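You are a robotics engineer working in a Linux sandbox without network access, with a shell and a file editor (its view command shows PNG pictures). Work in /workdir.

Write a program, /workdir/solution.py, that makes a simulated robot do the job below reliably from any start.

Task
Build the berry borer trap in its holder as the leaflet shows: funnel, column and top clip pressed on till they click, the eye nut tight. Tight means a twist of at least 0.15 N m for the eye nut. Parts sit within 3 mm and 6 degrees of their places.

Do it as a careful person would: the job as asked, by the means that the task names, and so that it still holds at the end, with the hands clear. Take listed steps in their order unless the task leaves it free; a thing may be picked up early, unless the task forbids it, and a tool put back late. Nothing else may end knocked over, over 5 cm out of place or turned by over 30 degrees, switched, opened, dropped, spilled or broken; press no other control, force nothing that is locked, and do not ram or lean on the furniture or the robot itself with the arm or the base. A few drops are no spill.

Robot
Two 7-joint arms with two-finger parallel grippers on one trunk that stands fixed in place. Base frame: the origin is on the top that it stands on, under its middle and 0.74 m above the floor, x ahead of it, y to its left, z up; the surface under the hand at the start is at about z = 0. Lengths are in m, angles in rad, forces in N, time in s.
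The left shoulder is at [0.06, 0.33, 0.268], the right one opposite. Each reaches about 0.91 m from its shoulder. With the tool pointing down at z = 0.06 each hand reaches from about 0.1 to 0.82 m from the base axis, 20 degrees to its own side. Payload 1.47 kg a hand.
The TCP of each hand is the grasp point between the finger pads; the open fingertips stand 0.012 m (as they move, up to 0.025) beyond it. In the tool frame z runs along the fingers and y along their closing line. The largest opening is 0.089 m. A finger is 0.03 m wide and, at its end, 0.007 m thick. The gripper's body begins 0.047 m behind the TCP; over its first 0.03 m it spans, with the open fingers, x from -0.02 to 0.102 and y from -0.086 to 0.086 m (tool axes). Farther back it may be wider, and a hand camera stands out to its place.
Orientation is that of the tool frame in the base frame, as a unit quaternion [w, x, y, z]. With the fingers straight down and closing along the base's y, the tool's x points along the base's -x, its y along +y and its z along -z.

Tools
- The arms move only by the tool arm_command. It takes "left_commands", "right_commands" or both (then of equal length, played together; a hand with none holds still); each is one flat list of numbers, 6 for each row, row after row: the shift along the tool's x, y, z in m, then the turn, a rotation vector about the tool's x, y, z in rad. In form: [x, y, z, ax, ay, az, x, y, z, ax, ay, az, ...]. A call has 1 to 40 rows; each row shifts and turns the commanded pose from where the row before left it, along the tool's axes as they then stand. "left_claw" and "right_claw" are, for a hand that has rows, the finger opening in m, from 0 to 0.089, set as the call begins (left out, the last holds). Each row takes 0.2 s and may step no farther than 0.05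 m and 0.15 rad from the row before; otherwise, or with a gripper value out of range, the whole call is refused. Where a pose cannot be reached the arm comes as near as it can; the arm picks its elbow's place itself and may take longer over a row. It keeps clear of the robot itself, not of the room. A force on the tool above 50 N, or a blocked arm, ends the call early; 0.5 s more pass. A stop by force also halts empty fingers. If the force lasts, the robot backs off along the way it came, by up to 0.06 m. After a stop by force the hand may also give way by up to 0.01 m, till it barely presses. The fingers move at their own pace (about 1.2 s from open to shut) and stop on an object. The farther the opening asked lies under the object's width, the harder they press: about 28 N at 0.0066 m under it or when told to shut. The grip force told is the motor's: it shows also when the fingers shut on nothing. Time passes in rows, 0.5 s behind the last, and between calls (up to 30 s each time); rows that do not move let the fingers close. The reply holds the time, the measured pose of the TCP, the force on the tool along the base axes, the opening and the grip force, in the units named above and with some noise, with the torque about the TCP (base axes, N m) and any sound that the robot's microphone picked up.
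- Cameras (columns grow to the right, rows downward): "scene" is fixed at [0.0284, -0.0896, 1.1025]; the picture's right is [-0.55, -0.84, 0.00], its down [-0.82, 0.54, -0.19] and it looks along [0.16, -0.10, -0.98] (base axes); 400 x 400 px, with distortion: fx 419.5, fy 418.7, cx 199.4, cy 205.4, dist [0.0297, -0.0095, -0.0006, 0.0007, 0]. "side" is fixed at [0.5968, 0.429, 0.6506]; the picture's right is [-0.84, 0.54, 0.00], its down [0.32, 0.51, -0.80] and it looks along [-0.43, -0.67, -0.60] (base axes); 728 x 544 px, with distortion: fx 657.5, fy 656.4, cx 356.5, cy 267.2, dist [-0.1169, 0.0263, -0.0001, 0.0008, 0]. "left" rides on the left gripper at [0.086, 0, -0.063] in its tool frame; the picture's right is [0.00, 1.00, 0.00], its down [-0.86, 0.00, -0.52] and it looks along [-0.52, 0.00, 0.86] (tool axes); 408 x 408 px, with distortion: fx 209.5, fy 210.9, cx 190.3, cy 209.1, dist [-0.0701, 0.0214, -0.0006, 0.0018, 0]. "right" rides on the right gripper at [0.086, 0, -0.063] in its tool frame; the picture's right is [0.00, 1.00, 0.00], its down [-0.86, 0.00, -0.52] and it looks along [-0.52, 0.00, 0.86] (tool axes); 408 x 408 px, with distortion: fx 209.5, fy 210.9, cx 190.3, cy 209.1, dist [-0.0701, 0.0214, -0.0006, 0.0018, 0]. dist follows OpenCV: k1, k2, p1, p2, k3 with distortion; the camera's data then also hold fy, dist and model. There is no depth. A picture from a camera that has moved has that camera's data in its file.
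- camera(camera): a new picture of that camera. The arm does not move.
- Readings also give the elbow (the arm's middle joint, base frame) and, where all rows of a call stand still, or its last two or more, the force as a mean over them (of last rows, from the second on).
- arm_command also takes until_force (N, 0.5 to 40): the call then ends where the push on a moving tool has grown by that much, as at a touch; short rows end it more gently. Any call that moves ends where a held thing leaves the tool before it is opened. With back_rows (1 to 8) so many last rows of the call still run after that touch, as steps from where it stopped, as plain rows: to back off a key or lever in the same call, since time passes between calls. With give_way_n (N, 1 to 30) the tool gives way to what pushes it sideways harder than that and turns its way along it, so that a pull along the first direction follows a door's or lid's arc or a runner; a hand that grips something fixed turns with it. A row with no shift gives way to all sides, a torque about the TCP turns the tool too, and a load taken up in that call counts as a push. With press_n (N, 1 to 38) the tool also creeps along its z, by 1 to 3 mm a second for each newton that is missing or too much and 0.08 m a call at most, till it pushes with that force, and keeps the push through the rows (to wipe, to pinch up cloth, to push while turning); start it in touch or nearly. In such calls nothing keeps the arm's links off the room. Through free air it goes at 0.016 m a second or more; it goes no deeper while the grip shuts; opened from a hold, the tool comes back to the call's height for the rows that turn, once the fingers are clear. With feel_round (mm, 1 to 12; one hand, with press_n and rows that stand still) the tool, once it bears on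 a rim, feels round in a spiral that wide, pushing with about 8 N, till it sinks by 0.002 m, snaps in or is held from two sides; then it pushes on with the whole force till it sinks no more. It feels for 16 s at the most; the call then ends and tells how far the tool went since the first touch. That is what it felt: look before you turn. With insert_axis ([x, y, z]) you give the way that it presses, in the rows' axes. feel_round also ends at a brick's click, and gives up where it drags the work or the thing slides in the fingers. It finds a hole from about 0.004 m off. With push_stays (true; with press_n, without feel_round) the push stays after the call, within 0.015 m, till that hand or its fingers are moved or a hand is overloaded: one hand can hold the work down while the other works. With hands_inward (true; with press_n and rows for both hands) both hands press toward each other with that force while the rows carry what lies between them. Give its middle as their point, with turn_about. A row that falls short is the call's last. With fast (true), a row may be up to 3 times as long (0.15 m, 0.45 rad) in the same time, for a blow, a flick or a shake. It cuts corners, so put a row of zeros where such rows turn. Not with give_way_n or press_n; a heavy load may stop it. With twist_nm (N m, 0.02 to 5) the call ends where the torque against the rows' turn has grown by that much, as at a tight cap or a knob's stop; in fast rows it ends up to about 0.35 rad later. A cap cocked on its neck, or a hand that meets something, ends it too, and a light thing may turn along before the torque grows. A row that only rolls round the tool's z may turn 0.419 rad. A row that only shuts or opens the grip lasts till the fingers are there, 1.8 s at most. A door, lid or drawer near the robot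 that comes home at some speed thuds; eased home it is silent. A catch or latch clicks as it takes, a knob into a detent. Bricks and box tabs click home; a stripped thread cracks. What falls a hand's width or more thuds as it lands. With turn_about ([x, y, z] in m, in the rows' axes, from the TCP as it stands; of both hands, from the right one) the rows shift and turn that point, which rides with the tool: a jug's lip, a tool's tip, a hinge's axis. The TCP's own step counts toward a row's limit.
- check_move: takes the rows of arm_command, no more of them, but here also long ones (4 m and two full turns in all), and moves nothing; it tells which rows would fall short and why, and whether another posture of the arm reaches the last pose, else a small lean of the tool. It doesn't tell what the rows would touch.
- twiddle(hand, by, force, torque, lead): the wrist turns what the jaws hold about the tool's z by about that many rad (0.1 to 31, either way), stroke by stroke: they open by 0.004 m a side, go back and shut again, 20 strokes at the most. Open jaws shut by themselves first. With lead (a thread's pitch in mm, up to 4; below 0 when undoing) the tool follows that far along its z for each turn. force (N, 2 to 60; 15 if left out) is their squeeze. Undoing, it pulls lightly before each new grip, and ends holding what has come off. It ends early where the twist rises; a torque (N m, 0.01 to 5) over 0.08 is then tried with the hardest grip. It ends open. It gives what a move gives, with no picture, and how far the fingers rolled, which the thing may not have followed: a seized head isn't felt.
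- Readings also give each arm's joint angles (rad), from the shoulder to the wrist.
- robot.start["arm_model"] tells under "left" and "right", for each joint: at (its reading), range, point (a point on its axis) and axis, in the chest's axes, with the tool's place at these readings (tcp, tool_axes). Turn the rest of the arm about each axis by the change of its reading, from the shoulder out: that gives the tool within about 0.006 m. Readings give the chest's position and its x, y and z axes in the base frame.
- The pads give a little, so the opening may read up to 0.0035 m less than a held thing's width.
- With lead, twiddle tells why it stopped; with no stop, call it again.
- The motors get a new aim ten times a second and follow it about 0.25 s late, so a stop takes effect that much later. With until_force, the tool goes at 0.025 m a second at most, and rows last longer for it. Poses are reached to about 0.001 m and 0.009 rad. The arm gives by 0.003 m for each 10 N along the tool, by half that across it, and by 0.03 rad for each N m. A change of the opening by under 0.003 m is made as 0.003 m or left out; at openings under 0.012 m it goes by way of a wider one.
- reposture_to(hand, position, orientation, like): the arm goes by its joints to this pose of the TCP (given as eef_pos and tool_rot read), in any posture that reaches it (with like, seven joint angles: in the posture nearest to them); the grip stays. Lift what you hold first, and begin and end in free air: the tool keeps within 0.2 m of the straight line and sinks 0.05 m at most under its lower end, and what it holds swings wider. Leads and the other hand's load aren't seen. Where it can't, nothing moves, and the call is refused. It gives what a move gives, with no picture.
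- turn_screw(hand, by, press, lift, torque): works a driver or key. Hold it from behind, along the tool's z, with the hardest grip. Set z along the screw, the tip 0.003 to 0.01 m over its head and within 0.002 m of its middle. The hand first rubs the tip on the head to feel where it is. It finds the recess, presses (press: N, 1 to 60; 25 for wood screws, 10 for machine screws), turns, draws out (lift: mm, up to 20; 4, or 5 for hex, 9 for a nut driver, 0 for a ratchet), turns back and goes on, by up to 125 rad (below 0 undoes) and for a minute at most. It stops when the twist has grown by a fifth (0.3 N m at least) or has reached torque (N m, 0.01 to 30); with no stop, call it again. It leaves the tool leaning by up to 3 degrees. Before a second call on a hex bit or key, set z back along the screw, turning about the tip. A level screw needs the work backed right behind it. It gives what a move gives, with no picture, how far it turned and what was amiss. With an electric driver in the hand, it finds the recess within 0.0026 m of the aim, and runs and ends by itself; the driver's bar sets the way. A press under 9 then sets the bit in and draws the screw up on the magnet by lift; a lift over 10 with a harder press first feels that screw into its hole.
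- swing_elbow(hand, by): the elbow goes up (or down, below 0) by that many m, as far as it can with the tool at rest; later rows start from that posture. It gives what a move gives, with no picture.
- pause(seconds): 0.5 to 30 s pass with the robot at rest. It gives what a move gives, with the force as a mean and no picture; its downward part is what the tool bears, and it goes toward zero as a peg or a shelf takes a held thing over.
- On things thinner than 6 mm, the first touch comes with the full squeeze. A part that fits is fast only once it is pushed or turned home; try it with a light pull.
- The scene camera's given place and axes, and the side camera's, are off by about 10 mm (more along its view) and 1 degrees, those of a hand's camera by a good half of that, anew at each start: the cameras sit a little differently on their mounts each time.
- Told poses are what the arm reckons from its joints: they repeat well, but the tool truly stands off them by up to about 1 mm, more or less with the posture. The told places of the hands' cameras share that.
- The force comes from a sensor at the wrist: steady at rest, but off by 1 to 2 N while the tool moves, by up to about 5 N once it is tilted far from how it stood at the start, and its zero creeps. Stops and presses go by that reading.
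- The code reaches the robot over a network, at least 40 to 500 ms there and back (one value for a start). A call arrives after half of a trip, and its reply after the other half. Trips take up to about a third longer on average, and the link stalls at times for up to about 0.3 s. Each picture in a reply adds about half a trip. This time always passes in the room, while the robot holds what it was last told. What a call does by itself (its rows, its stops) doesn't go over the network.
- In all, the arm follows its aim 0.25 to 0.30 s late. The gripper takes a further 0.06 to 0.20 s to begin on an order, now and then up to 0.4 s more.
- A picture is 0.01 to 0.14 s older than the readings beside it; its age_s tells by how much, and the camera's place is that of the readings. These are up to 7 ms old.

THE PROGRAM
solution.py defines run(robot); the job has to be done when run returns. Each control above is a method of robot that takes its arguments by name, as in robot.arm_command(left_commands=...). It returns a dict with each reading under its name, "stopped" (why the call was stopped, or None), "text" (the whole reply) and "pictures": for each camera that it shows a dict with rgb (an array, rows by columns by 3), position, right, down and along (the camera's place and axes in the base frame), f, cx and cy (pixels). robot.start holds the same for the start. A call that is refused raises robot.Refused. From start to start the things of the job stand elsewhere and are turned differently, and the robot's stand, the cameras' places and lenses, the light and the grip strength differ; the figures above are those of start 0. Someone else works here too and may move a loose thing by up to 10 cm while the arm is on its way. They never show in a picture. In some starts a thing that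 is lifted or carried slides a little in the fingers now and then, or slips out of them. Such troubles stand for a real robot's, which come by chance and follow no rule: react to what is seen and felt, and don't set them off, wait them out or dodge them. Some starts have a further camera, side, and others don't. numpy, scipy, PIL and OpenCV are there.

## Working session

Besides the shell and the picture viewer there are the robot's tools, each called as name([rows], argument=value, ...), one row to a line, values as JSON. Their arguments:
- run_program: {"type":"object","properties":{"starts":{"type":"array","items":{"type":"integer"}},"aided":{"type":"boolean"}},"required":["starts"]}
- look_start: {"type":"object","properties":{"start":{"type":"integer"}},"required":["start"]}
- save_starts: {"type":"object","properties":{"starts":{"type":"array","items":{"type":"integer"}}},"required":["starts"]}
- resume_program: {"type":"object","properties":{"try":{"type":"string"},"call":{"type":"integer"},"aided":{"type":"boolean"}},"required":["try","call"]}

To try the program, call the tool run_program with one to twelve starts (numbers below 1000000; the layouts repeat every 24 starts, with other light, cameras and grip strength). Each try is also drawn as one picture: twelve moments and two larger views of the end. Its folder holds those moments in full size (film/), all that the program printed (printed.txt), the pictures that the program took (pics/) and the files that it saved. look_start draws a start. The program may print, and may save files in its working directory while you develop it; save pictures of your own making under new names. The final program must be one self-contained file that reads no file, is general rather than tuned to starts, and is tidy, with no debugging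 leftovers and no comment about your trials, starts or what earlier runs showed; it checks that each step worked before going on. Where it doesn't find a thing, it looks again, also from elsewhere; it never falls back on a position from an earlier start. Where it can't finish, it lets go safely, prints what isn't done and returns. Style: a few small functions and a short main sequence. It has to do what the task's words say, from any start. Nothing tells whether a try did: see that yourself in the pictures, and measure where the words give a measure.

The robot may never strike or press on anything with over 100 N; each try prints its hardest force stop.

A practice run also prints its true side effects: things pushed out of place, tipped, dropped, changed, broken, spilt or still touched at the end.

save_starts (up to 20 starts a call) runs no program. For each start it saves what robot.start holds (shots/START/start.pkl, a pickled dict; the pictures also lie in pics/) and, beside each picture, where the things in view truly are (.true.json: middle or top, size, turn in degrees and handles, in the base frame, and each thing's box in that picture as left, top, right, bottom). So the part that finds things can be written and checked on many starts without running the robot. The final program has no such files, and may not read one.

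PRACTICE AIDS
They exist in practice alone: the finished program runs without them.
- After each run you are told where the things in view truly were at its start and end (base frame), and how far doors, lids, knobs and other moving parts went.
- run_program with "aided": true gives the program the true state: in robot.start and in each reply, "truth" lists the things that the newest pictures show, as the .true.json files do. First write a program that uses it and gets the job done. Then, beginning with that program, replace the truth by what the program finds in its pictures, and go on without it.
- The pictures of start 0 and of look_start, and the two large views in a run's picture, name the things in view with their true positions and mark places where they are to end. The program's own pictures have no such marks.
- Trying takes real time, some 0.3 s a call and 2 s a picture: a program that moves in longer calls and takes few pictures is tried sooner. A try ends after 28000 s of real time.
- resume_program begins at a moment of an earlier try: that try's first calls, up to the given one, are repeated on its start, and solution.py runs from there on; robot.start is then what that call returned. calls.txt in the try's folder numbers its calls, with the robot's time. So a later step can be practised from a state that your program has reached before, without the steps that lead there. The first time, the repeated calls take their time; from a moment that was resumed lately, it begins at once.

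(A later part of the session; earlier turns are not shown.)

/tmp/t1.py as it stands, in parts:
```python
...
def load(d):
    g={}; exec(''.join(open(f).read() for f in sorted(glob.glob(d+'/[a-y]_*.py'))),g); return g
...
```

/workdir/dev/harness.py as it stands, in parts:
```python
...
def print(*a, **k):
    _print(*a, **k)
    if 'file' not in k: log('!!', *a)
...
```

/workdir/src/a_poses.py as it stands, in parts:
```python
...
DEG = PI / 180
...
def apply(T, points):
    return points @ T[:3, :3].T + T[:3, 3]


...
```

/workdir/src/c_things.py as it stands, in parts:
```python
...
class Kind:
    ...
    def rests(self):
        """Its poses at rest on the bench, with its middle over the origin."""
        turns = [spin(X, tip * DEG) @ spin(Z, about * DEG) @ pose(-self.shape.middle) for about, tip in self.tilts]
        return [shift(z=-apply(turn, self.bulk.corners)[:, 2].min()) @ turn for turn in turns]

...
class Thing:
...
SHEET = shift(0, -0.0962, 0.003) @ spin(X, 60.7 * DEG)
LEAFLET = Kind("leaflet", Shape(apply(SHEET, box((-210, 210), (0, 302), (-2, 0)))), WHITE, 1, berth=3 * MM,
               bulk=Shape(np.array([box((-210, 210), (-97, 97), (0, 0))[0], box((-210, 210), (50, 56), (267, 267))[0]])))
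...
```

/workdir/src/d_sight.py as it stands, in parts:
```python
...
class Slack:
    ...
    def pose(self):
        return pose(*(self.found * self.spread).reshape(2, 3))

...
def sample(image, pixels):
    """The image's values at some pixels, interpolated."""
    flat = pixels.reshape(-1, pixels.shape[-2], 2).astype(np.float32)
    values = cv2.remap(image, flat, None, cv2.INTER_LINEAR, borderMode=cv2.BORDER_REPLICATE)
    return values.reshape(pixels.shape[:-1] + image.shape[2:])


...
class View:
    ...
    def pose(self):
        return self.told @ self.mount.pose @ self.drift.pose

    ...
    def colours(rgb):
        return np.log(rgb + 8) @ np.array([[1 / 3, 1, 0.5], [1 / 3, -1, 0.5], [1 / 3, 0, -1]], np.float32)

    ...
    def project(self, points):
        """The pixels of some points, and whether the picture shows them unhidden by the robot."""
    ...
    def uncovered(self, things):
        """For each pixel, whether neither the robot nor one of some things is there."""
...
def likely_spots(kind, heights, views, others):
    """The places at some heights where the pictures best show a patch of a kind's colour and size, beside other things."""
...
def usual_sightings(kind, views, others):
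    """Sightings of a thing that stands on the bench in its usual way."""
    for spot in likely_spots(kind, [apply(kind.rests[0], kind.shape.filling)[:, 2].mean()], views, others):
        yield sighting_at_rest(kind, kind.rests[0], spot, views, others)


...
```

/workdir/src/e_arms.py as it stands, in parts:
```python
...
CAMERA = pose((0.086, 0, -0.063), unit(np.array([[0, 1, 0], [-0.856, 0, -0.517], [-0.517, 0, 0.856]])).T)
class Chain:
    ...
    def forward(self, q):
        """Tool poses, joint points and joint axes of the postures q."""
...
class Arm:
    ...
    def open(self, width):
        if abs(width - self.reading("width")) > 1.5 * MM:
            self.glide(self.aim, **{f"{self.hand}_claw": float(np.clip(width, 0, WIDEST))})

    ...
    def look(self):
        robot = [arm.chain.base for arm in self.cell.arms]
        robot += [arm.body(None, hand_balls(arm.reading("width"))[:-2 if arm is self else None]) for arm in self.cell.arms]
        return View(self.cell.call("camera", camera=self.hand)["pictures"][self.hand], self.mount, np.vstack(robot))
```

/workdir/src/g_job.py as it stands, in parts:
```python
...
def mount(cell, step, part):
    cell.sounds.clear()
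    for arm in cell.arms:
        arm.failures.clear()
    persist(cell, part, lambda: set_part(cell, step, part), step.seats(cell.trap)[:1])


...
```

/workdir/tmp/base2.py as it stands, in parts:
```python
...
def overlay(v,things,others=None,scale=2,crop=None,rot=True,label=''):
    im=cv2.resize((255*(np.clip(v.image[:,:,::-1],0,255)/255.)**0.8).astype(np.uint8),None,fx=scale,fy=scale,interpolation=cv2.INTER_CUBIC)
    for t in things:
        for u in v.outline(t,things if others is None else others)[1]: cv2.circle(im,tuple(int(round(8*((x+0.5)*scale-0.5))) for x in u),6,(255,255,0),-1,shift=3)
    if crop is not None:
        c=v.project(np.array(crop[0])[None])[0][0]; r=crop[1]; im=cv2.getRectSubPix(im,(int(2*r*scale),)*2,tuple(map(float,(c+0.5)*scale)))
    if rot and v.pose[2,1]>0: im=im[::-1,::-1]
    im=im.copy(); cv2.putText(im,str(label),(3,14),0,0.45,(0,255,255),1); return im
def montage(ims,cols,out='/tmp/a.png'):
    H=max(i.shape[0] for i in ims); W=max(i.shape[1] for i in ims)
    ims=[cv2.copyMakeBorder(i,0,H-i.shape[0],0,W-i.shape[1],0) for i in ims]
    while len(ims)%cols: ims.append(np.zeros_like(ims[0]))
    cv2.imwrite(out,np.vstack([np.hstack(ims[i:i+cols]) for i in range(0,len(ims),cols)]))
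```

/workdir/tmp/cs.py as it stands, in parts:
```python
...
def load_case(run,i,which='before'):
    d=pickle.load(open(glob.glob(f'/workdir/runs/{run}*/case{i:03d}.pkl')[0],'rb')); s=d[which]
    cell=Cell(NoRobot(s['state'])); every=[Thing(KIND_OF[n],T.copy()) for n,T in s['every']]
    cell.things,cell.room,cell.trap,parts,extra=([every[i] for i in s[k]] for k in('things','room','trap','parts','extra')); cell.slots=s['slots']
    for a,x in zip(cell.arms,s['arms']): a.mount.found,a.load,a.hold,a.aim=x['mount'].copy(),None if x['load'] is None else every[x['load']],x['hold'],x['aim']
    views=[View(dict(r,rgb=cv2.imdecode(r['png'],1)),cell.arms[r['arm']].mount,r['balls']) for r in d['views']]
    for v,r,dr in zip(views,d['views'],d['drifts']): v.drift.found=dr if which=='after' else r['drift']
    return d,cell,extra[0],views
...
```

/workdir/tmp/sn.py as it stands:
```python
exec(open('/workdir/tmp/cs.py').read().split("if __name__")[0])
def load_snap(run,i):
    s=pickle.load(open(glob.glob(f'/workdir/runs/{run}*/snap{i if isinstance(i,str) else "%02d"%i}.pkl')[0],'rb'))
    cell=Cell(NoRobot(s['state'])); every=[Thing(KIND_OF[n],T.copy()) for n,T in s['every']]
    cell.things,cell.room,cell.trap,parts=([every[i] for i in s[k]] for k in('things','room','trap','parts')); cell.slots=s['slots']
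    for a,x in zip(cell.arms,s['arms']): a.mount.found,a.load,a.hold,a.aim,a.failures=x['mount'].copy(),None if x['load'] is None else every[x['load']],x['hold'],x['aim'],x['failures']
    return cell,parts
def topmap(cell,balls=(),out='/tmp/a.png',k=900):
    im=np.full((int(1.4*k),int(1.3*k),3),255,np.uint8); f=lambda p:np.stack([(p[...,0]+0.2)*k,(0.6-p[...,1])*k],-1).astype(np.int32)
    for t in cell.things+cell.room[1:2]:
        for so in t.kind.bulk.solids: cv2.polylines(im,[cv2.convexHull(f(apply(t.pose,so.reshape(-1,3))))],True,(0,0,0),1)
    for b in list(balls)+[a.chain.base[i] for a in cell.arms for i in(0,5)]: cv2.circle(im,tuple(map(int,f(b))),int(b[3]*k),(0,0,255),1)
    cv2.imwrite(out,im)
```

run_program(starts=[165,160,142,143,144,145,146,147,148,149,150,151])

```text
start 165: the program ran to its end; ended at 1004 s after 431 calls; force stops 0; side effects: none; picture: runs/035_start165/film.png
truly, at the start (base frame, m): catch jar middle [0.404, -0.216, 0.031], turned 92.0 degrees; lift strainer middle [0.215, -0.078, 0.039], turned 106.0 degrees; trap vane middle [0.71, -0.064, 0.04], turned -3.0 degrees; trap vane middle [0.712, -0.028, 0.04], turned -3.0 degrees; trap vane middle [0.714, 0.008, 0.04], turned -3.0 degrees; trap vane middle [0.716, 0.044, 0.04], turned -3.0 degrees; lure vial middle [0.38, -0.043, 0.026], turned 167.0 degrees; rain roof middle [0.868, -0.231, 0.016], turned -103.0 degrees; trap funnel middle [0.265, 0.169, 0.038], turned 79.0 degrees; slotted column middle [0.7, -0.186, 0.018], turned -20.0 degrees; top clip middle [0.42, -0.141, 0.029], turned -92.0 degrees; eye nut middle [0.049, -0.192, 0.008], turned 8.0 degrees; leaflet middle [0.624, 0.211, 0.133], turned -11.0 degrees
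truly, at the end (base frame, m): catch jar middle [0.496, -0.042, 0.039], turned 86.0 degrees; lift strainer middle [0.496, -0.042, 0.051], turned 85.0 degrees; trap vane middle [0.5, -0.005, 0.146], turned 86.0 degrees; trap vane middle [0.46, -0.04, 0.146], turned -4.0 degrees; trap vane middle [0.493, -0.079, 0.146], turned 86.0 degrees; trap vane middle [0.533, -0.045, 0.146], turned 175.0 degrees; lure vial middle [0.496, -0.042, 0.184], turned 168.0 degrees; rain roof middle [0.497, -0.042, 0.219], turned 50.0 degrees; trap funnel middle [0.496, -0.042, 0.098], turned 85.0 degrees; slotted column middle [0.496, -0.042, 0.153], turned 175.0 degrees; top clip middle [0.496, -0.042, 0.214], turned -95.0 degrees; eye nut middle [0.496, -0.042, 0.253], turned 87.0 degrees; leaflet middle [0.624, 0.211, 0.133], turned -11.0 degrees

start 160: the program ran to its end; ended at 919 s after 468 calls; force stops 0; side effects: none; picture: runs/035_start160/film.png
truly, at the start (base frame, m): catch jar middle [0.339, -0.053, 0.031], turned 170.0 degrees; lift strainer middle [0.39, -0.21, 0.039], turned 120.0 degrees; trap vane middle [0.289, -0.444, 0.04], turned -87.0 degrees; trap vane middle [0.325, -0.442, 0.04], turned -87.0 degrees; trap vane middle [0.361, -0.441, 0.04], turned -87.0 degrees; trap vane middle [0.397, -0.439, 0.04], turned -87.0 degrees; lure vial middle [0.379, -0.139, 0.026], turned -85.0 degrees; rain roof middle [0.272, -0.656, 0.016], turned -37.0 degrees; trap funnel middle [0.137, 0.046, 0.038], turned 6.0 degrees; slotted column middle [0.152, -0.236, 0.018], turned -49.0 degrees; top clip middle [0.233, -0.086, 0.029], turned 115.0 degrees; eye nut middle [0.298, 0.075, 0.008], turned -37.0 degrees; leaflet middle [0.599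, -0.229, 0.133], turned -78.0 degrees
truly, at the end (base frame, m): catch jar middle [0.291, -0.229, 0.039], turned -179.0 degrees; lift strainer middle [0.291, -0.23, 0.051], turned 91.0 degrees; trap vane middle [0.29, -0.192, 0.146], turned 92.0 degrees; trap vane middle [0.328, -0.228, 0.146], turned 2.0 degrees; trap vane middle [0.292, -0.266, 0.146], turned -89.0 degrees; trap vane middle [0.254, -0.23, 0.146], turned 2.0 degrees; lure vial middle [0.292, -0.23, 0.184], turned -87.0 degrees; rain roof middle [0.29, -0.229, 0.219], turned 41.0 degrees; trap funnel middle [0.291, -0.229, 0.098], turned 2.0 degrees; slotted column middle [0.291, -0.229, 0.153], turned -88.0 degrees; top clip middle [0.291, -0.229, 0.214], turned 92.0 degrees; eye nut middle [0.291, -0.229, 0.253], turned 34.0 degrees
the catch jar is not where it was
the vane was moved into the open

start 142: the program ran to its end; ended at 957 s after 402 calls; force stops 0; side effects: none; picture: runs/035_start142/film.png
truly, at the start (base frame, m): catch jar middle [0.128, -0.036, 0.031], turned 60.0 degrees; lift strainer middle [0.247, -0.038, 0.039], turned 142.0 degrees; trap vane middle [0.276, -0.362, 0.04], turned -83.0 degrees; trap vane middle [0.311, -0.357, 0.04], turned -83.0 degrees; trap vane middle [0.347, -0.353, 0.04], turned -83.0 degrees; trap vane middle [0.383, -0.349, 0.04], turned -83.0 degrees; lure vial middle [0.189, -0.28, 0.026], turned -90.0 degrees; rain roof middle [0.512, -0.432, 0.016], turned -3.0 degrees; trap funnel middle [0.191, 0.122, 0.038], turned 11.0 degrees; slotted column middle [0.359, -0.225, 0.018], turned -69.0 degrees; top clip middle [0.208, -0.487, 0.029], turned -29.0 degrees; eye nut middle [0.314, 0.049, 0.008],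 turned -87.0 degrees; leaflet middle [0.559, -0.022, 0.133], turned -68.0 degrees
truly, at the end (base frame, m): lift strainer middle [0.263, -0.146, 0.051], turned 97.0 degrees; trap vane middle [0.276, -0.362, 0.04], turned -83.0 degrees; trap vane middle [0.311, -0.357, 0.04], turned -83.0 degrees; trap vane middle [0.347, -0.353, 0.04], turned -83.0 degrees; trap vane middle [0.383, -0.349, 0.04], turned -83.0 degrees; lure vial middle [0.189, -0.28, 0.026], turned -90.0 degrees; rain roof middle [0.512, -0.432, 0.016], turned -3.0 degrees; trap funnel middle [0.262, -0.146, 0.098], turned 7.0 degrees; slotted column middle [0.2, 0.103, 0.017], turned -100.0 degrees; top clip middle [0.208, -0.487, 0.029], turned -29.0 degrees; eye nut middle [0.314, 0.049, 0.008], turned -87.0 degrees
the funnel is not where it was
the column is not where it was
the column was moved into the open
the column was moved into the open
the column was moved into the open
the column was moved into the open
the column was moved into the open
the column was moved into the open
the column was moved into the open
the column was moved into the open
the column was moved into the open
Stopped: the column could not be handled. Not done: column, vane, vane, vane, vane, lure vial, top clip, rain roof, eye nut.

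start 143: the program ran to its end; ended at 801 s after 403 calls; force stops 0; side effects: none; picture: runs/035_start143/film.png
truly, at the start (base frame, m): catch jar middle [0.089, 0.05, 0.031], turned 160.0 degrees; lift strainer middle [0.102, -0.182, 0.039], turned 14.0 degrees; trap vane middle [0.279, -0.355, 0.04], turned -86.0 degrees; trap vane middle [0.315, -0.353, 0.04], turned -86.0 degrees; trap vane middle [0.351, -0.351, 0.04], turned -86.0 degrees; trap vane middle [0.387, -0.348, 0.04], turned -86.0 degrees; lure vial middle [0.244, -0.06, 0.026], turned 163.0 degrees; rain roof middle [0.29, -0.555, 0.016], turned -96.0 degrees; trap funnel middle [0.338, 0.111, 0.038], turned -79.0 degrees; slotted column middle [0.401, -0.065, 0.018], turned 83.0 degrees; top clip middle [0.372, -0.247, 0.029], turned -34.0 degrees; eye nut middle [0.193, 0.069, 0.008], turned -90.0 degrees; leaflet middle [0.593, -0.091, 0.133], turned -99.0 degrees
truly, at the end (base frame, m): catch jar middle [0.276, -0.14, 0.039], turned 92.0 degrees; lift strainer middle [0.275, -0.14, 0.051], turned 2.0 degrees; trap vane middle [0.278, -0.177, 0.146], turned -88.0 degrees; trap vane middle [0.239, -0.142, 0.146], turned 2.0 degrees; trap vane middle [0.275, -0.103, 0.146], turned -88.0 degrees; trap vane middle [0.313, -0.139, 0.146], turned 2.0 degrees; lure vial middle [0.277, -0.141, 0.184], turned -167.0 degrees; rain roof middle [0.277, -0.14, 0.219], turned -1.0 degrees; trap funnel middle [0.276, -0.14, 0.098], turned -88.0 degrees; slotted column middle [0.276, -0.14, 0.153], turned 92.0 degrees; top clip middle [0.276, -0.14, 0.214], turned -87.0 degrees; eye nut middle [0.276, -0.14, 0.253], turned -40.0 degrees

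start 144: the program ran to its end; ended at 977 s after 519 calls; force stops 0; side effects: none; picture: runs/035_start144/film.png
truly, at the start (base frame, m): catch jar middle [0.076, -0.177, 0.031], turned -82.0 degrees; lift strainer middle [0.363, -0.137, 0.039], turned -136.0 degrees; trap vane middle [0.261, -0.43, 0.04], turned -92.0 degrees; trap vane middle [0.297, -0.431, 0.04], turned -92.0 degrees; trap vane middle [0.333, -0.432, 0.04], turned -92.0 degrees; trap vane middle [0.369, -0.434, 0.04], turned -92.0 degrees; lure vial middle [0.215, -0.116, 0.026], turned -127.0 degrees; rain roof middle [0.27, -0.628, 0.016], turned 155.0 degrees; trap funnel middle [0.296, 0.083, 0.038], turned 99.0 degrees; slotted column middle [0.392, -0.321, 0.018], turned 104.0 degrees; top clip middle [0.189, -0.304, 0.029], turned -143.0 degrees; eye nut middle [0.247, -0.065, 0.008], turned 54.0 degrees; leaflet middle [0.579, -0.318, 0.133], turned -103.0 degrees
truly, at the end (base frame, m): catch jar middle [0.28, -0.215, 0.039], turned -94.0 degrees; lift strainer middle [0.28, -0.216, 0.051], turned 177.0 degrees; trap vane middle [0.317, -0.218, 0.146], turned -3.0 degrees; trap vane middle [0.278, -0.252, 0.146], turned -93.0 degrees; trap vane middle [0.242, -0.213, 0.146], turned 177.0 degrees; trap vane middle [0.282, -0.178, 0.146], turned 87.0 degrees; lure vial middle [0.28, -0.215, 0.184], turned -157.0 degrees; rain roof middle [0.28, -0.215, 0.219], turned 169.0 degrees; trap funnel middle [0.28, -0.215, 0.098], turned 87.0 degrees; slotted column middle [0.28, -0.215, 0.153], turned 177.0 degrees; top clip middle [0.28, -0.215, 0.214], turned -93.0 degrees; eye nut middle [0.28, -0.215, 0.253], turned -14.0 degrees
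the vane is not where it was
the vane was moved into the open
the rain roof is not where it was
the right hand did not get there (stopped in row 2 (left hand): the arm was blocked (arm near the other arm); the commanded pose is now the measured one)

start 145: the program ran to its end; ended at 1134 s after 519 calls; force stops 0; side effects: none; picture: runs/035_start145/film.png
truly, at the start (base frame, m): catch jar middle [0.177, 0.011, 0.031], turned -22.0 degrees; lift strainer middle [0.057, 0.216, 0.039], turned 144.0 degrees; trap vane middle [0.307, -0.252, 0.04], turned -87.0 degrees; trap vane middle [0.343, -0.25, 0.04], turned -87.0 degrees; trap vane middle [0.379, -0.249, 0.04], turned -87.0 degrees; trap vane middle [0.415, -0.247, 0.04], turned -87.0 degrees; lure vial middle [0.241, -0.018, 0.026], turned 30.0 degrees; rain roof middle [0.307, -0.48, 0.016], turned 66.0 degrees; trap funnel middle [0.387, 0.308, 0.038], turned -46.0 degrees; slotted column middle [0.444, -0.117, 0.018], turned 145.0 degrees; top clip middle [0.262, -0.15, 0.029], turned -2.0 degrees; eye nut middle [0.391, 0.028, 0.008], turned 109.0 degrees; leaflet middle [0.636, -0.017, 0.133], turned -79.0 degrees
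truly, at the end (base frame, m): catch jar middle [0.307, -0.037, 0.039], turned -89.0 degrees; lift strainer middle [0.308, -0.036, 0.051], turned -179.0 degrees; trap vane middle [0.345, -0.036, 0.146], turned 1.0 degrees; trap vane middle [0.308, -0.074, 0.146], turned -88.0 degrees; trap vane middle [0.27, -0.038, 0.146], turned 1.0 degrees; trap vane middle [0.306, 0.0, 0.146], turned -89.0 degrees; lure vial middle [0.308, -0.037, 0.184], turned 19.0 degrees; rain roof middle [0.307, -0.037, 0.219], turned 129.0 degrees; trap funnel middle [0.307, -0.037, 0.098], turned -89.0 degrees; slotted column middle [0.307, -0.037, 0.153], turned -179.0 degrees; top clip middle [0.307, -0.037, 0.214], turned 2.0 degrees; eye nut middle [0.307, -0.037, 0.253], turned 3.0 degrees
the catch jar is not where it was
the vane is not where it was
the left hand got no hold of the vane
the top clip is not where it was

start 146: the program ran to its end; ended at 117 s after 55 calls; force stops 0; side effects: none; picture: runs/035_start146/film.png
truly, at the start (base frame, m): catch jar middle [0.054, 0.123, 0.031], turned -124.0 degrees; lift strainer middle [0.232, -0.133, 0.039], turned -46.0 degrees; trap vane middle [0.271, -0.454, 0.04], turned -91.0 degrees; trap vane middle [0.307, -0.454, 0.04], turned -91.0 degrees; trap vane middle [0.343, -0.455, 0.04], turned -91.0 degrees; trap vane middle [0.379, -0.456, 0.04], turned -91.0 degrees; lure vial middle [0.222, -0.247, 0.026], turned 33.0 degrees; rain roof middle [0.307, -0.609, 0.016], turned 71.0 degrees; trap funnel middle [0.374, 0.025, 0.038], turned -143.0 degrees; slotted column middle [0.386, -0.335, 0.018], turned -73.0 degrees; top clip middle [0.41, -0.201, 0.029], turned -16.0 degrees; eye nut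 middle [0.085, 0.03, 0.008], turned 1.0 degrees; leaflet middle [0.599, -0.317, 0.133], turned -83.0 degrees
truly, at the end (base frame, m): catch jar middle [0.054, 0.123, 0.031], turned -124.0 degrees; lift strainer middle [0.232, -0.133, 0.039], turned -46.0 degrees; trap vane middle [0.271, -0.454, 0.04], turned -91.0 degrees; trap vane middle [0.307, -0.454, 0.04], turned -91.0 degrees; trap vane middle [0.343, -0.455, 0.04], turned -91.0 degrees; trap vane middle [0.379, -0.456, 0.04], turned -91.0 degrees; lure vial middle [0.222, -0.247, 0.026], turned 33.0 degrees; rain roof middle [0.307, -0.609, 0.016], turned 71.0 degrees; trap funnel middle [0.374, 0.025, 0.038], turned -143.0 degrees; slotted column middle [0.386, -0.335, 0.018], turned -73.0 degrees; top clip middle [0.41, -0.201, 0.029], turned -16.0 degrees; eye nut middle [0.085, 0.03, 0.008], turned 1.0 degrees; leaflet middle [0.599, -0.317, 0.133], turned -83.0 degrees
Stopped: the leaflet is nowhere to be seen. Not done: catch jar, lift strainer, funnel, column, vane, vane, vane, vane, lure vial, top clip, rain roof, eye nut.

start 147: the program ran to its end; ended at 782 s after 333 calls; force stops 0; side effects: none; picture: runs/035_start147/film.png
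truly, at the start (base frame, m): catch jar middle [0.135, 0.021, 0.031], turned -76.0 degrees; lift strainer middle [0.46, 0.141, 0.039], turned -175.0 degrees; trap vane middle [0.326, -0.395, 0.04], turned -85.0 degrees; trap vane middle [0.362, -0.392, 0.04], turned -85.0 degrees; trap vane middle [0.398, -0.389, 0.04], turned -85.0 degrees; trap vane middle [0.434, -0.386, 0.04], turned -85.0 degrees; lure vial middle [0.434, -0.115, 0.026], turned 143.0 degrees; rain roof middle [0.359, -0.606, 0.016], turned 24.0 degrees; trap funnel middle [0.29, 0.083, 0.038], turned 123.0 degrees; slotted column middle [0.281, -0.335, 0.018], turned -177.0 degrees; top clip middle [0.19, -0.444, 0.029], turned -45.0 degrees; eye nut middle [0.42, -0.047, 0.008], turned -158.0 degrees; leaflet middle [0.605, -0.26, 0.133], turned -89.0 degrees
truly, at the end (base frame, m): catch jar middle [0.32, -0.179, 0.039], turned -85.0 degrees; lift strainer middle [0.32, -0.179, 0.051], turned -175.0 degrees; trap vane middle [0.326, -0.395, 0.04], turned -85.0 degrees; trap vane middle [0.362, -0.392, 0.04], turned -85.0 degrees; trap vane middle [0.398, -0.389, 0.04], turned -85.0 degrees; trap vane middle [0.434, -0.386, 0.04], turned -85.0 degrees; lure vial middle [0.434, -0.115, 0.026], turned 143.0 degrees; rain roof middle [0.359, -0.606, 0.016], turned 24.0 degrees; trap funnel middle [0.32, -0.179, 0.098], turned 95.0 degrees; slotted column middle [0.311, 0.037, 0.017], turned 34.0 degrees; top clip middle [0.19, -0.444, 0.029], turned -45.0 degrees; eye nut middle [0.42, -0.047, 0.008], turned -158.0 degrees
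the column was moved into the open
the column was moved into the open
the column was moved into the open
the column was moved into the open
the column was moved into the open
the column was moved into the open
the column was moved into the open
the column was moved into the open
the column was moved into the open
the column was moved into the open
Stopped: the column could not be handled. Not done: column, vane, vane, vane, vane, lure vial, top clip, rain roof, eye nut.

start 148: the simulator could not run this start; take another

start 149: the program ran to its end; ended at 1096 s after 477 calls; force stops 0; side effects: none; picture: runs/035_start149/film.png
truly, at the start (base frame, m): catch jar middle [0.19, -0.197, 0.031], turned -80.0 degrees; lift strainer middle [0.048, -0.189, 0.039], turned -82.0 degrees; trap vane middle [0.288, -0.468, 0.04], turned -90.0 degrees; trap vane middle [0.324, -0.468, 0.04], turned -90.0 degrees; trap vane middle [0.36, -0.468, 0.04], turned -90.0 degrees; trap vane middle [0.396, -0.468, 0.04], turned -90.0 degrees; lure vial middle [0.106, -0.489, 0.026], turned 74.0 degrees; rain roof middle [0.361, -0.666, 0.016], turned 164.0 degrees; trap funnel middle [0.271, 0.038, 0.038], turned -84.0 degrees; slotted column middle [0.479, -0.356, 0.018], turned 87.0 degrees; top clip middle [0.296, -0.131, 0.029], turned -178.0 degrees; eye nut middle [0.401, 0.154, 0.008], turned -86.0 degrees; leaflet middle [0.612, -0.237, 0.133], turned -86.0 degrees
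truly, at the end (base frame, m): catch jar middle [0.298, -0.253, 0.039], turned -92.0 degrees; lift strainer middle [0.297, -0.253, 0.051], turned -92.0 degrees; trap vane middle [0.261, -0.253, 0.146], turned -2.0 degrees; trap vane middle [0.299, -0.216, 0.146], turned 88.0 degrees; trap vane middle [0.336, -0.254, 0.146], turned -1.0 degrees; trap vane middle [0.297, -0.29, 0.146], turned -92.0 degrees; lure vial middle [0.298, -0.253, 0.184], turned 159.0 degrees; rain roof middle [0.298, -0.252, 0.219], turned -122.0 degrees; trap funnel middle [0.298, -0.253, 0.098], turned -92.0 degrees; slotted column middle [0.298, -0.253, 0.153], turned -2.0 degrees; top clip middle [0.298, -0.253, 0.214], turned 89.0 degrees; eye nut middle [0.298, -0.253, 0.253], turned -102.0 degrees
the catch jar is not where it was
the vane was moved into the open

start 150: the program ran to its end; ended at 885 s after 420 calls; force stops 0; side effects: none; picture: runs/035_start150/film.png
truly, at the start (base frame, m): catch jar middle [0.183, -0.251, 0.031], turned 171.0 degrees; lift strainer middle [0.349, 0.252, 0.039], turned -137.0 degrees; trap vane middle [0.245, -0.379, 0.04], turned -91.0 degrees; trap vane middle [0.281, -0.379, 0.04], turned -91.0 degrees; trap vane middle [0.317, -0.38, 0.04], turned -91.0 degrees; trap vane middle [0.353, -0.381, 0.04], turned -91.0 degrees; lure vial middle [0.171, -0.194, 0.026], turned -71.0 degrees; rain roof middle [0.203, -0.543, 0.016], turned 175.0 degrees; trap funnel middle [0.201, 0.076, 0.038], turned -128.0 degrees; slotted column middle [0.386, -0.199, 0.018], turned 156.0 degrees; top clip middle [0.103, -0.1, 0.029], turned -48.0 degrees; eye nut middle [0.432, 0.069, 0.008], turned 37.0 degrees; leaflet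 middle [0.601, -0.125, 0.133], turned -101.0 degrees
truly, at the end (base frame, m): catch jar middle [0.26, -0.164, 0.039], turned 177.0 degrees; lift strainer middle [0.261, -0.164, 0.051], turned 177.0 degrees; trap vane middle [0.258, -0.201, 0.146], turned 87.0 degrees; trap vane middle [0.222, -0.162, 0.146], turned -3.0 degrees; trap vane middle [0.262, -0.127, 0.146], turned -93.0 degrees; trap vane middle [0.297, -0.166, 0.146], turned -2.0 degrees; lure vial middle [0.26, -0.164, 0.184], turned -59.0 degrees; rain roof middle [0.261, -0.164, 0.219], turned -100.0 degrees; trap funnel middle [0.26, -0.164, 0.098], turned -93.0 degrees; slotted column middle [0.26, -0.164, 0.153], turned 87.0 degrees; top clip middle [0.26, -0.164, 0.214], turned -3.0 degrees; eye nut middle [0.26, -0.164, 0.253], turned 23.0 degrees

start 151: the program ran to its end; ended at 987 s after 457 calls; force stops 0; side effects: none; picture: runs/035_start151/film.png
truly, at the start (base frame, m): catch jar middle [0.124, -0.118, 0.031], turned 156.0 degrees; lift strainer middle [0.397, -0.086, 0.039], turned 30.0 degrees; trap vane middle [0.309, -0.225, 0.04], turned -85.0 degrees; trap vane middle [0.345, -0.222, 0.04], turned -85.0 degrees; trap vane middle [0.381, -0.219, 0.04], turned -85.0 degrees; trap vane middle [0.417, -0.216, 0.04], turned -85.0 degrees; lure vial middle [0.169, -0.053, 0.026], turned 99.0 degrees; rain roof middle [0.3, -0.366, 0.016], turned 55.0 degrees; trap funnel middle [0.269, 0.106, 0.038], turned 118.0 degrees; slotted column middle [0.404, 0.191, 0.018], turned 68.0 degrees; top clip middle [0.158, -0.223, 0.029], turned 47.0 degrees; eye nut middle [0.086, 0.067, 0.008], turned -86.0 degrees; leaflet middle [0.616, -0.065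, 0.133], turned -79.0 degrees
truly, at the end (base frame, m): catch jar middle [0.302, -0.01, 0.039], turned -87.0 degrees; lift strainer middle [0.302, -0.01, 0.051], turned 3.0 degrees; trap vane middle [0.339, -0.008, 0.146], turned 3.0 degrees; trap vane middle [0.299, 0.027, 0.146], turned -87.0 degrees; trap vane middle [0.265, -0.012, 0.146], turned 4.0 degrees; trap vane middle [0.304, -0.047, 0.146], turned -87.0 degrees; lure vial middle [0.302, -0.009, 0.184], turned 83.0 degrees; rain roof middle [0.302, -0.01, 0.219], turned 62.0 degrees; trap funnel middle [0.302, -0.01, 0.098], turned 93.0 degrees; slotted column middle [0.302, -0.01, 0.153], turned 93.0 degrees; top clip middle [0.302, -0.01, 0.214], turned -87.0 degrees; eye nut middle [0.302, -0.01, 0.253], turned 51.0 degrees
the catch jar is not where it was
the vane is not where it was
```

```bash
cd /workdir && export OMP_NUM_THREADS=1 OPENBLAS_NUM_THREADS=1; grep -n -A5 '^COLUMN' old/src_031/c_things.py old/src_029/c_things.py | cut -c1-220; cat > tmp/pano.py <<'EOF'
exec(open('/workdir/tmp/sn.py').read())
def pano(run):
    cell,_=load_snap('035_start143',0); cell.things=cell.things[:1]
    for a in cell.arms: a.mount.found=np.zeros(6); cell.state[a.hand+'_width']=0.0888
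    legs=[d for d in map(json.loads,open(f'/workdir/runs/{run}/legs.txt')) if 'got' in d]
    views=[]
    for f in [f for f in sorted(glob.glob(f'/workdir/runs/{run}/pics/0*.json')) if '000_' not in f]:
        pic=json.load(open(f)); pic['rgb']=cv2.imread(f[:-4]+'png')[...,::-1]; arm=cell.arms['right' in f]
        leg=min([l for l in legs if l['hand']==arm.hand],key=lambda l:np.linalg.norm((arm.chain.forward(np.array([l['got']]))[0][0]@CAMERA)[:3,3]-pic['position']))
        for h in ('left','right'): cell.state[h+'_joint angles']=leg[h]
        cell.state[leg['hand']+'_joint angles']=leg['got']
        cell.call=lambda *a,**k: dict(pictures={arm.hand:pic}); views.append(arm.look())
    return cell,views
EOF
cat > /tmp/t3.py <<'EOF'
exec(open('/workdir/tmp/pano.py').read())
cell,views=pano('035_start146'); print(len(views))
kind=LEAFLET
h=apply(kind.rests[0], kind.shape.filling)[:, 2].mean(); print(h)
for n in (24,16,8):
  print(likely_spots(kind,[h],views[:n],cell.things))
  S=list(usual_sightings(LEAFLET,views[:n],cell.things[:1]))
  print([(round(float(r),2),t.middle) for r,t in S])
montage([overlay(v,[S[0][1]],cell.things,scale=1) for v in views[:8]],4)
EOF
python3 /tmp/t3.py
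```

```text
old/src_031/c_things.py:145:COLUMN = Kind("column", Shape(*tube(24, 18.4, (0, 85)), *fourfold(box((11, 18), (1.85, 4.85), (0, 73)),
old/src_031/c_things.py-146-                                                                 box((11, 18), (-4.85, -1.85), (0, 73)))),
old/src_031/c_things.py-147-              BLACK, tilts=((0, 90), (45, 90), (0, 0), (0, 180)), reversible=True,
old/src_031/c_things.py-148-              pinches=((0, 60, Y, 36, 10, 0), (0, 42, Y, 36, 10, 0.3), (0, 18, Y, 36, 10, 0.5), (15, 30, Y, 9.7, 2.3, 1.5)))
old/src_031/c_things.py-149-VANE = Kind("vane", Shape(box((-24.5, 24.5), (-1.5, 1.5), (0, 72))), RED, 2, tilts=((0, 90),),
old/src_031/c_things.py-150-            pinches=((0, 56, Y, 3, 12, 0), (0, 16, Y, 3, 12, 0.5), (0, 18, X, 49, 1.6, 1), (0, 54, X, 49, 1.6, 1)))
--
old/src_029/c_things.py:134:COLUMN = Kind("column", Shape(*tube(24, 18.4, (0, 85)), *fourfold(box((11, 18), (1.85, 4.85), (0, 73)),
old/src_029/c_things.py-135-                                                                 box((11, 18), (-4.85, -1.85), (0, 73)))),
old/src_029/c_things.py-136-              BLACK, tilts=((0, 90), (45, 90), (0, 0), (0, 180)),
old/src_029/c_things.py-137-              pinches=((0, 60, Y, 36, 10, 0), (0, 42, Y, 36, 10, 0.3), (0, 18, Y, 36, 10, 0.5), (15, 30, Y, 9.7, 2.3, 1.5)))
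old/src_029/c_things.py-138-VANE = Kind("vane", Shape(box((-24.5, 24.5), (-1.5, 1.5), (0, 72))), RED, 2, tilts=((0, 90),),
old/src_029/c_things.py-139-            pinches=((0, 56, Y, 3, 12, 0), (0, 16, Y, 3, 12, 0.5), (0, 18, X, 49, 1.6, 1), (0, 54, X, 49, 1.6, 1)))
24
0.12446409409726056
[[ 0.2706  0.2921  0.1245]
 [ 1.048  -0.4594  0.1245]
 [ 0.7889 -0.4335  0.1245]
 [ 0.5556  0.5772  0.1245]
 [ 0.5297 -0.0966  0.1245]
 [ 0.1669 -0.8741  0.1245]]
[(0.05, array([0.2362, 0.2603, 0.1342])), (0.17, array([ 1.1893, -0.4363,  0.1342])), (0.08, array([ 0.6348, -0.3134,  0.1342])), (0.05, array([0.528 , 0.74  , 0.1342])), (0.05, array([ 0.4402, -0.2416,  0.1342])), (0.18, array([ 0.1876, -1.0277,  0.1342]))]
[[ 0.2706  0.318   0.1245]
 [ 0.5297 -0.0966  0.1245]
 [ 0.1928 -0.8223  0.1245]
 [ 0.7889 -0.4335  0.1245]
 [ 1.048  -0.589   0.1245]
 [ 0.5556  0.5772  0.1245]]
[(0.04, array([0.1228, 0.2559, 0.1342])), (0.06, array([ 0.44  , -0.2175,  0.1342])), (0.17, array([ 0.1889, -0.9755,  0.1342])), (0.08, array([ 0.6256, -0.43  ,  0.1342])), (0.11, array([ 1.2009, -0.6822,  0.1342])), (0.06, array([0.5287, 0.7396, 0.1342]))]
[[ 0.7629 -0.4854  0.1245]
 [ 0.2706  0.2921  0.1245]
 [ 0.5297 -0.0966  0.1245]
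 [ 0.5297  0.5772  0.1245]
 [ 0.2187 -0.8482  0.1245]
 [-0.17    0.2403  0.1245]]
[(0.15, array([ 0.6015, -0.3277,  0.1342])), (0.05, array([0.1243, 0.1779, 0.1342])), (0.04, array([ 0.4401, -0.1871,  0.1342])), (0.03, array([0.446 , 0.427 , 0.1342])), (0.12, array([ 0.3663, -1.002 ,  0.1342])), (0.05, array([-0.199 ,  0.387 ,  0.1342]))]
```

View /tmp/a.png

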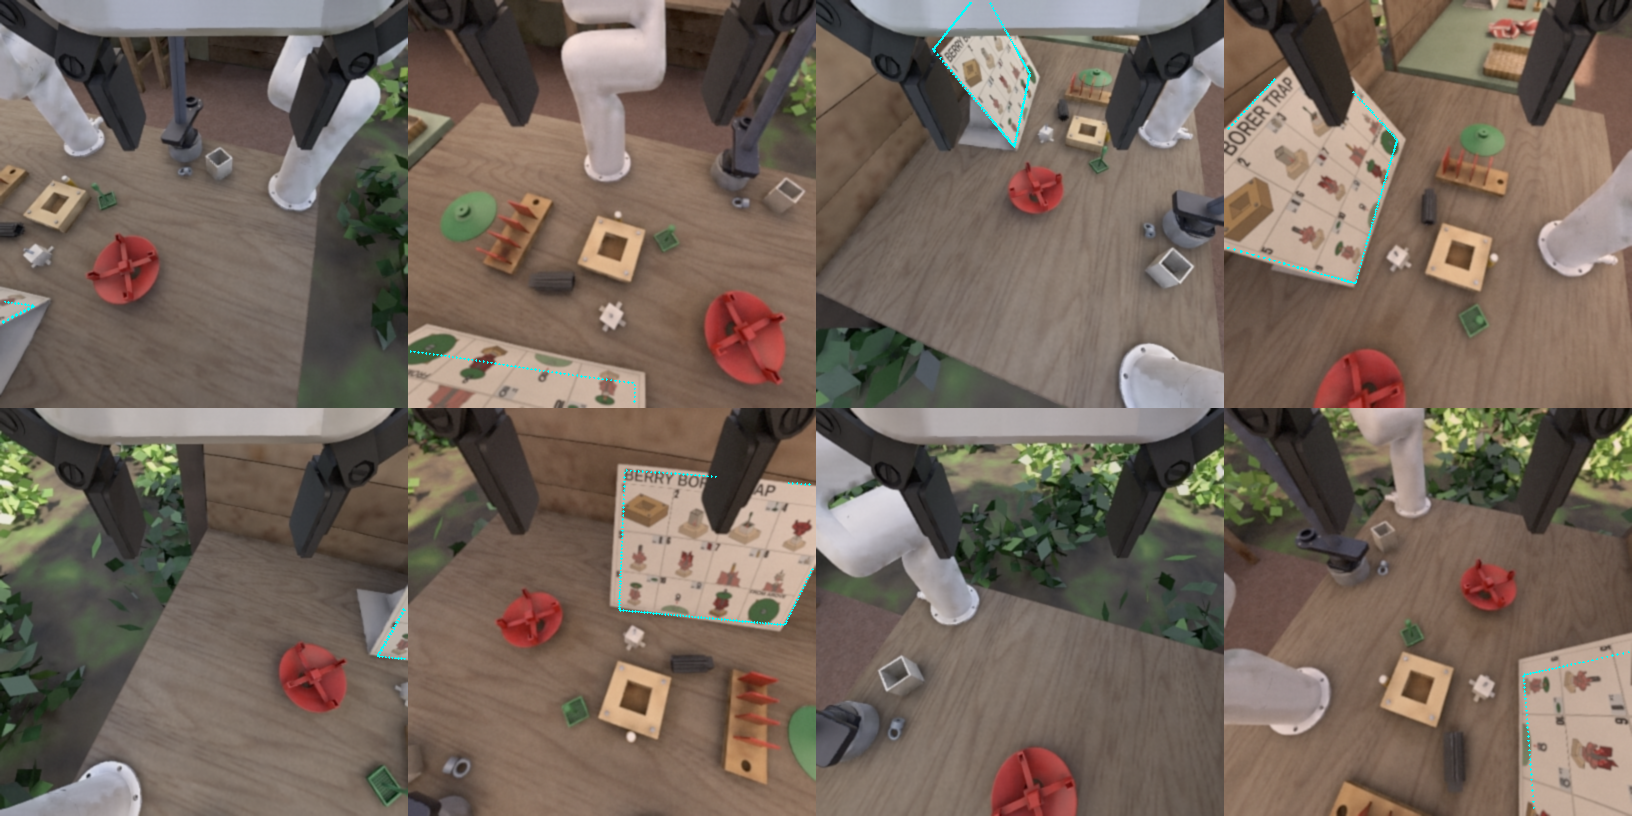

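```bash
cd /workdir && export OMP_NUM_THREADS=1 OPENBLAS_NUM_THREADS=1; cat > tmp/leafset.py <<'EOF'
exec(open('/workdir/tmp/pano.py').read())
def panos(k=0,n=1):
    runs=['035_start146','034_start141']+[f.split('/')[-2] for f in sorted(glob.glob('/workdir/runs/0[23][01459]*/case000.pkl')) if f.split('/')[-2]>'029']
    for run in runs[k::n]:
        if run in ('035_start146','034_start141'):
            cell,views=pano(run); true=Thing(LEAFLET,pose((0.599,-0.317,0),-83*DEG*Z) if '146' in run else pose((0.624,0.211,0),-11*DEG*Z))
        else:
            d,cell,part,views=load_case(run,0,'before')
            true=[t for t in cell.things if t.kind is LEAFLET][0]; cell.all=cell.things; cell.things=cell.things[:1]
            for a in cell.arms: a.mount.found=np.zeros(6)
            for v in views: v.drift.found=np.zeros(6)
        yield run,cell,views[:8],true
EOF
cat > /tmp/t6.py <<'EOF'
exec(open('/workdir/tmp/leafset.py').read())
allc=[]
for run,cell,views,true in panos():
    f=apply(true.pose,LEAFLET.shape.filling); cs=[]
    for v in views:
        p,s=v.project(f)
        if s.sum()>5 and (v.eye-true.middle)@(true.pose@SHEET)[:3,2]>0: cs.append(v.colours(sample(v.image,p[s]))-v.bench_colour)
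    allc.append(np.median(np.vstack(cs),0))
allc=np.array(allc); print(len(f),len(allc),allc[:2],allc.mean(0),allc.std(0),allc.min(0),allc.max(0))
EOF
python3 /tmp/t6.py; cat src/b_shapes.py | sed -n 45,123p
```

```text
60 51 [[ 0.0472 -0.0007  0.0011]
 [ 0.5877 -0.074  -0.1146]] [ 0.5626 -0.0754 -0.1019] [0.0807 0.0117 0.0198] [ 0.0472 -0.089  -0.1313] [ 0.6355 -0.0007  0.0011]

def edges_of(solid):
    """Each edge as (from, to, index of one face, index of the other)."""
    rings, corners = solid.shape[:2]

    def face(ring, corner):
        return min(1 + ring * corners + corner % corners, 1 + (rings - 1) * corners) if ring >= 0 else 0

    for ring, corner in itertools.product(range(rings), range(corners)):
        yield solid[ring, corner], solid[ring, (corner + 1) % corners], face(ring - 1, corner), face(ring, corner)
        if ring < rings - 1:
            yield solid[ring, corner], solid[ring + 1, corner], face(ring, corner - 1), face(ring, corner)


class Shape:
    """A union of convex solids."""

    def __init__(self, *solids):
        self.solids = solids
        planes = [bounding_planes(solid) for solid in solids]
        self.normals, self.offsets = np.vstack(planes)[:, :3], np.vstack(planes)[:, 3]
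        self.starts = np.cumsum([0] + [len(p) for p in planes[:-1]])
        self.corners = np.vstack([solid.reshape(-1, 3) for solid in solids])
        self.low, self.high = self.corners.min(0), self.corners.max(0)
        self.middle, self.radius = (self.low + self.high) / 2, np.linalg.norm(self.high - self.low) / 2

    def box_distance(self, points):
        x, y, z = outside = np.abs(points - self.middle).T - (self.high - self.middle)[:, None]
        return np.sqrt((np.maximum(outside, 0) ** 2).sum(0)) + np.minimum(np.maximum(x, np.maximum(y, z)), 0)

    def distance(self, points):
        """A close lower bound of each point's distance, below zero inside."""
        return np.maximum.reduceat(points @ self.normals.T - self.offsets, self.starts, axis=1).min(1)

    def hides(self, points, eye, margin):
        """Whether the shape, grown by a margin, lies between each point and the eye."""
        rate = (eye - points) @ self.normals.T + 1e-12
        share = (self.offsets + margin - points @ self.normals.T) / rate
        enter = np.maximum.reduceat(np.where(rate < 0, share, 0), self.starts, axis=1)
        leave = np.minimum.reduceat(np.where(rate > 0, share, 1), self.starts, axis=1)
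        return (np.maximum(enter, 0) < np.minimum(leave, 1)).any(1)

    @cached_property
    def edges(self):
        """Points along the free edges, each with its edge's direction and the normals of its two faces."""
        samples = []
        for solid, start in zip(self.solids, self.starts):
            for a, b, i, j in edges_of(solid):
                count = max(1, round(np.linalg.norm(b - a) / (1 * MM + self.radius / 40)))
                faces = self.normals[start + i], self.normals[start + j]
                samples += [(a + (b - a) * (k + 0.5) / count, unit(b - a), *faces) for k in range(count)]
        points, along, first, second = samples = np.array(samples).transpose(1, 0, 2)
        free = [self.distance(points + 0.2 * MM * (one - 0.4 * other)) > 0
                for one, other in ((first, second), (second, first))]
        return samples[:, free[0] & free[1]]

    def outline(self, eye):
        """The edge points that show from the eye as a contour or a sharp crease, and their directions."""
        points, along, first, second = self.edges
        a, b = ((eye - points) * first).sum(1), ((eye - points) * second).sum(1)
        crease = (np.minimum(a, b) > 0) & ((first * second).sum(1) < 0.5)
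        index = np.flatnonzero((a * b < 0) | crease)
        index = index[~self.hides(points[index], eye, -0.1 * MM)]
        return points[index], along[index]

    @cached_property
    def filling(self):
        """Points spread through the inside."""
        points = np.random.default_rng(0).uniform(self.low, self.high, (4000, 3))
        return points[self.distance(points) < 0][:60]

    @cached_property
    def balls(self):
        """Balls (x, y, z, radius) that cover the shape."""
        points = np.vstack([self.corners, self.edges[0]])
        cells = np.unique(np.floor((points - self.middle) / (0.3 * self.radius)), axis=0, return_inverse=True)[1]
        groups = [points[cells.ravel() == cell] for cell in range(cells.max() + 1)]
        return np.array([(*g.mean(0), np.linalg.norm(g - g.mean(0), axis=1).max()) for g in groups])
```

```bash
cd /workdir && export OMP_NUM_THREADS=1 OPENBLAS_NUM_THREADS=1; cat > /tmp/t7.py <<'EOF'
exec(open('/workdir/tmp/leafset.py').read())
P=np.array([(x,y,0) for x in np.arange(0.1,0.46,0.012) for y in np.arange(-0.25,0.25,0.012)])
def bc(v):
    p,s=v.project(P)
    return np.median(v.colours(sample(v.image,p[s])),0) if s.sum()>100 else np.full(3,np.nan)
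M=[];S=[];D=[]
for run,cell,views,true in panos():
    for k in (0,1):
        c=np.array([bc(v) for v in views[k::2]]); m=np.nanmedian(c,0); M.append(m); S.append(np.nanstd(c,0))
        D+=[v.bench_colour-m for v in views[k::2]]
M=np.array(M);print(M[:4]);print('mean',M.mean(0),'sd',M.std(0),'min',M.min(0),'max',M.max(0),'within',np.mean(S,0)); print(np.percentile(np.abs(D),[50,90,99],axis=0))
print(np.sort(M[:,1])[-8:],np.sort(M[:,2])[-8:])
# later views
for run in ['035_start143','035_start144','034_start131','034_start138']:
    d,cell,part,views=load_case(run,0,'after'); m=[np.nanmedian([bc(v) for v in views[k:8:2]],0) for k in (0,1)]; E=[];F=[]
    for i in range(1,40):
        d,cell,part,views=load_case(run,i,'after')
        for v in views:
            k=[a.mount for a in cell.arms].index(v.mount); E.append(v.bench_colour-m[k])
            p,s=v.project(P); s&=sample(v.uncovered(cell.things),p)>0
            if s.sum()>100: F.append(np.median(v.colours(sample(v.image,p[s])),0)-m[k])
    print(run,np.percentile(E,[2,50,98],axis=0).T.round(2).tolist(),np.percentile(F,[2,50,98],axis=0).T.round(2).tolist())
EOF
python3 /tmp/t7.py 2>&1 | grep -v Warn
```

```text
[[4.5758 0.14   0.186 ]
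 [4.5313 0.2343 0.302 ]
 [4.7942 0.1025 0.1811]
 [4.8254 0.0456 0.1517]]
mean [4.7078 0.0964 0.1693] sd [0.1104 0.04   0.052 ] min [4.4569 0.0109 0.0703] max [4.9429 0.2343 0.302 ] within [0.0433 0.0024 0.0024]
[[0.0403 0.0053 0.0082]
 [0.1039 0.0112 0.0201]
 [0.2672 0.0257 0.0373]]
[0.1582 0.1589 0.1676 0.1683 0.1705 0.1879 0.1946 0.2343] [0.2639 0.2667 0.2667 0.2712 0.2714 0.2827 0.2846 0.302 ]
035_start143 [[-0.16, -0.03, 0.11], [-0.01, -0.01, 0.0], [-0.03, -0.01, 0.02]] [[-0.16, -0.04, 0.09], [-0.01, -0.01, -0.0], [-0.03, -0.01, 0.01]]
035_start144 [[-0.18, -0.07, 0.12], [-0.02, -0.01, 0.01], [-0.04, -0.01, 0.03]] [[-0.19, -0.04, 0.06], [-0.02, -0.01, -0.0], [-0.04, -0.01, 0.0]]
034_start131 [[-0.19, -0.04, 0.04], [-0.01, -0.01, 0.0], [-0.03, -0.01, 0.01]] [[-0.21, -0.05, 0.05], [-0.02, -0.01, -0.0], [-0.04, -0.01, 0.0]]
034_start138 [[-0.2, -0.05, 0.08], [-0.01, -0.0, 0.01], [-0.03, -0.0, 0.02]] [[-0.27, -0.04, 0.09], [-0.01, -0.0, 0.0], [-0.03, -0.01, 0.01]]
```

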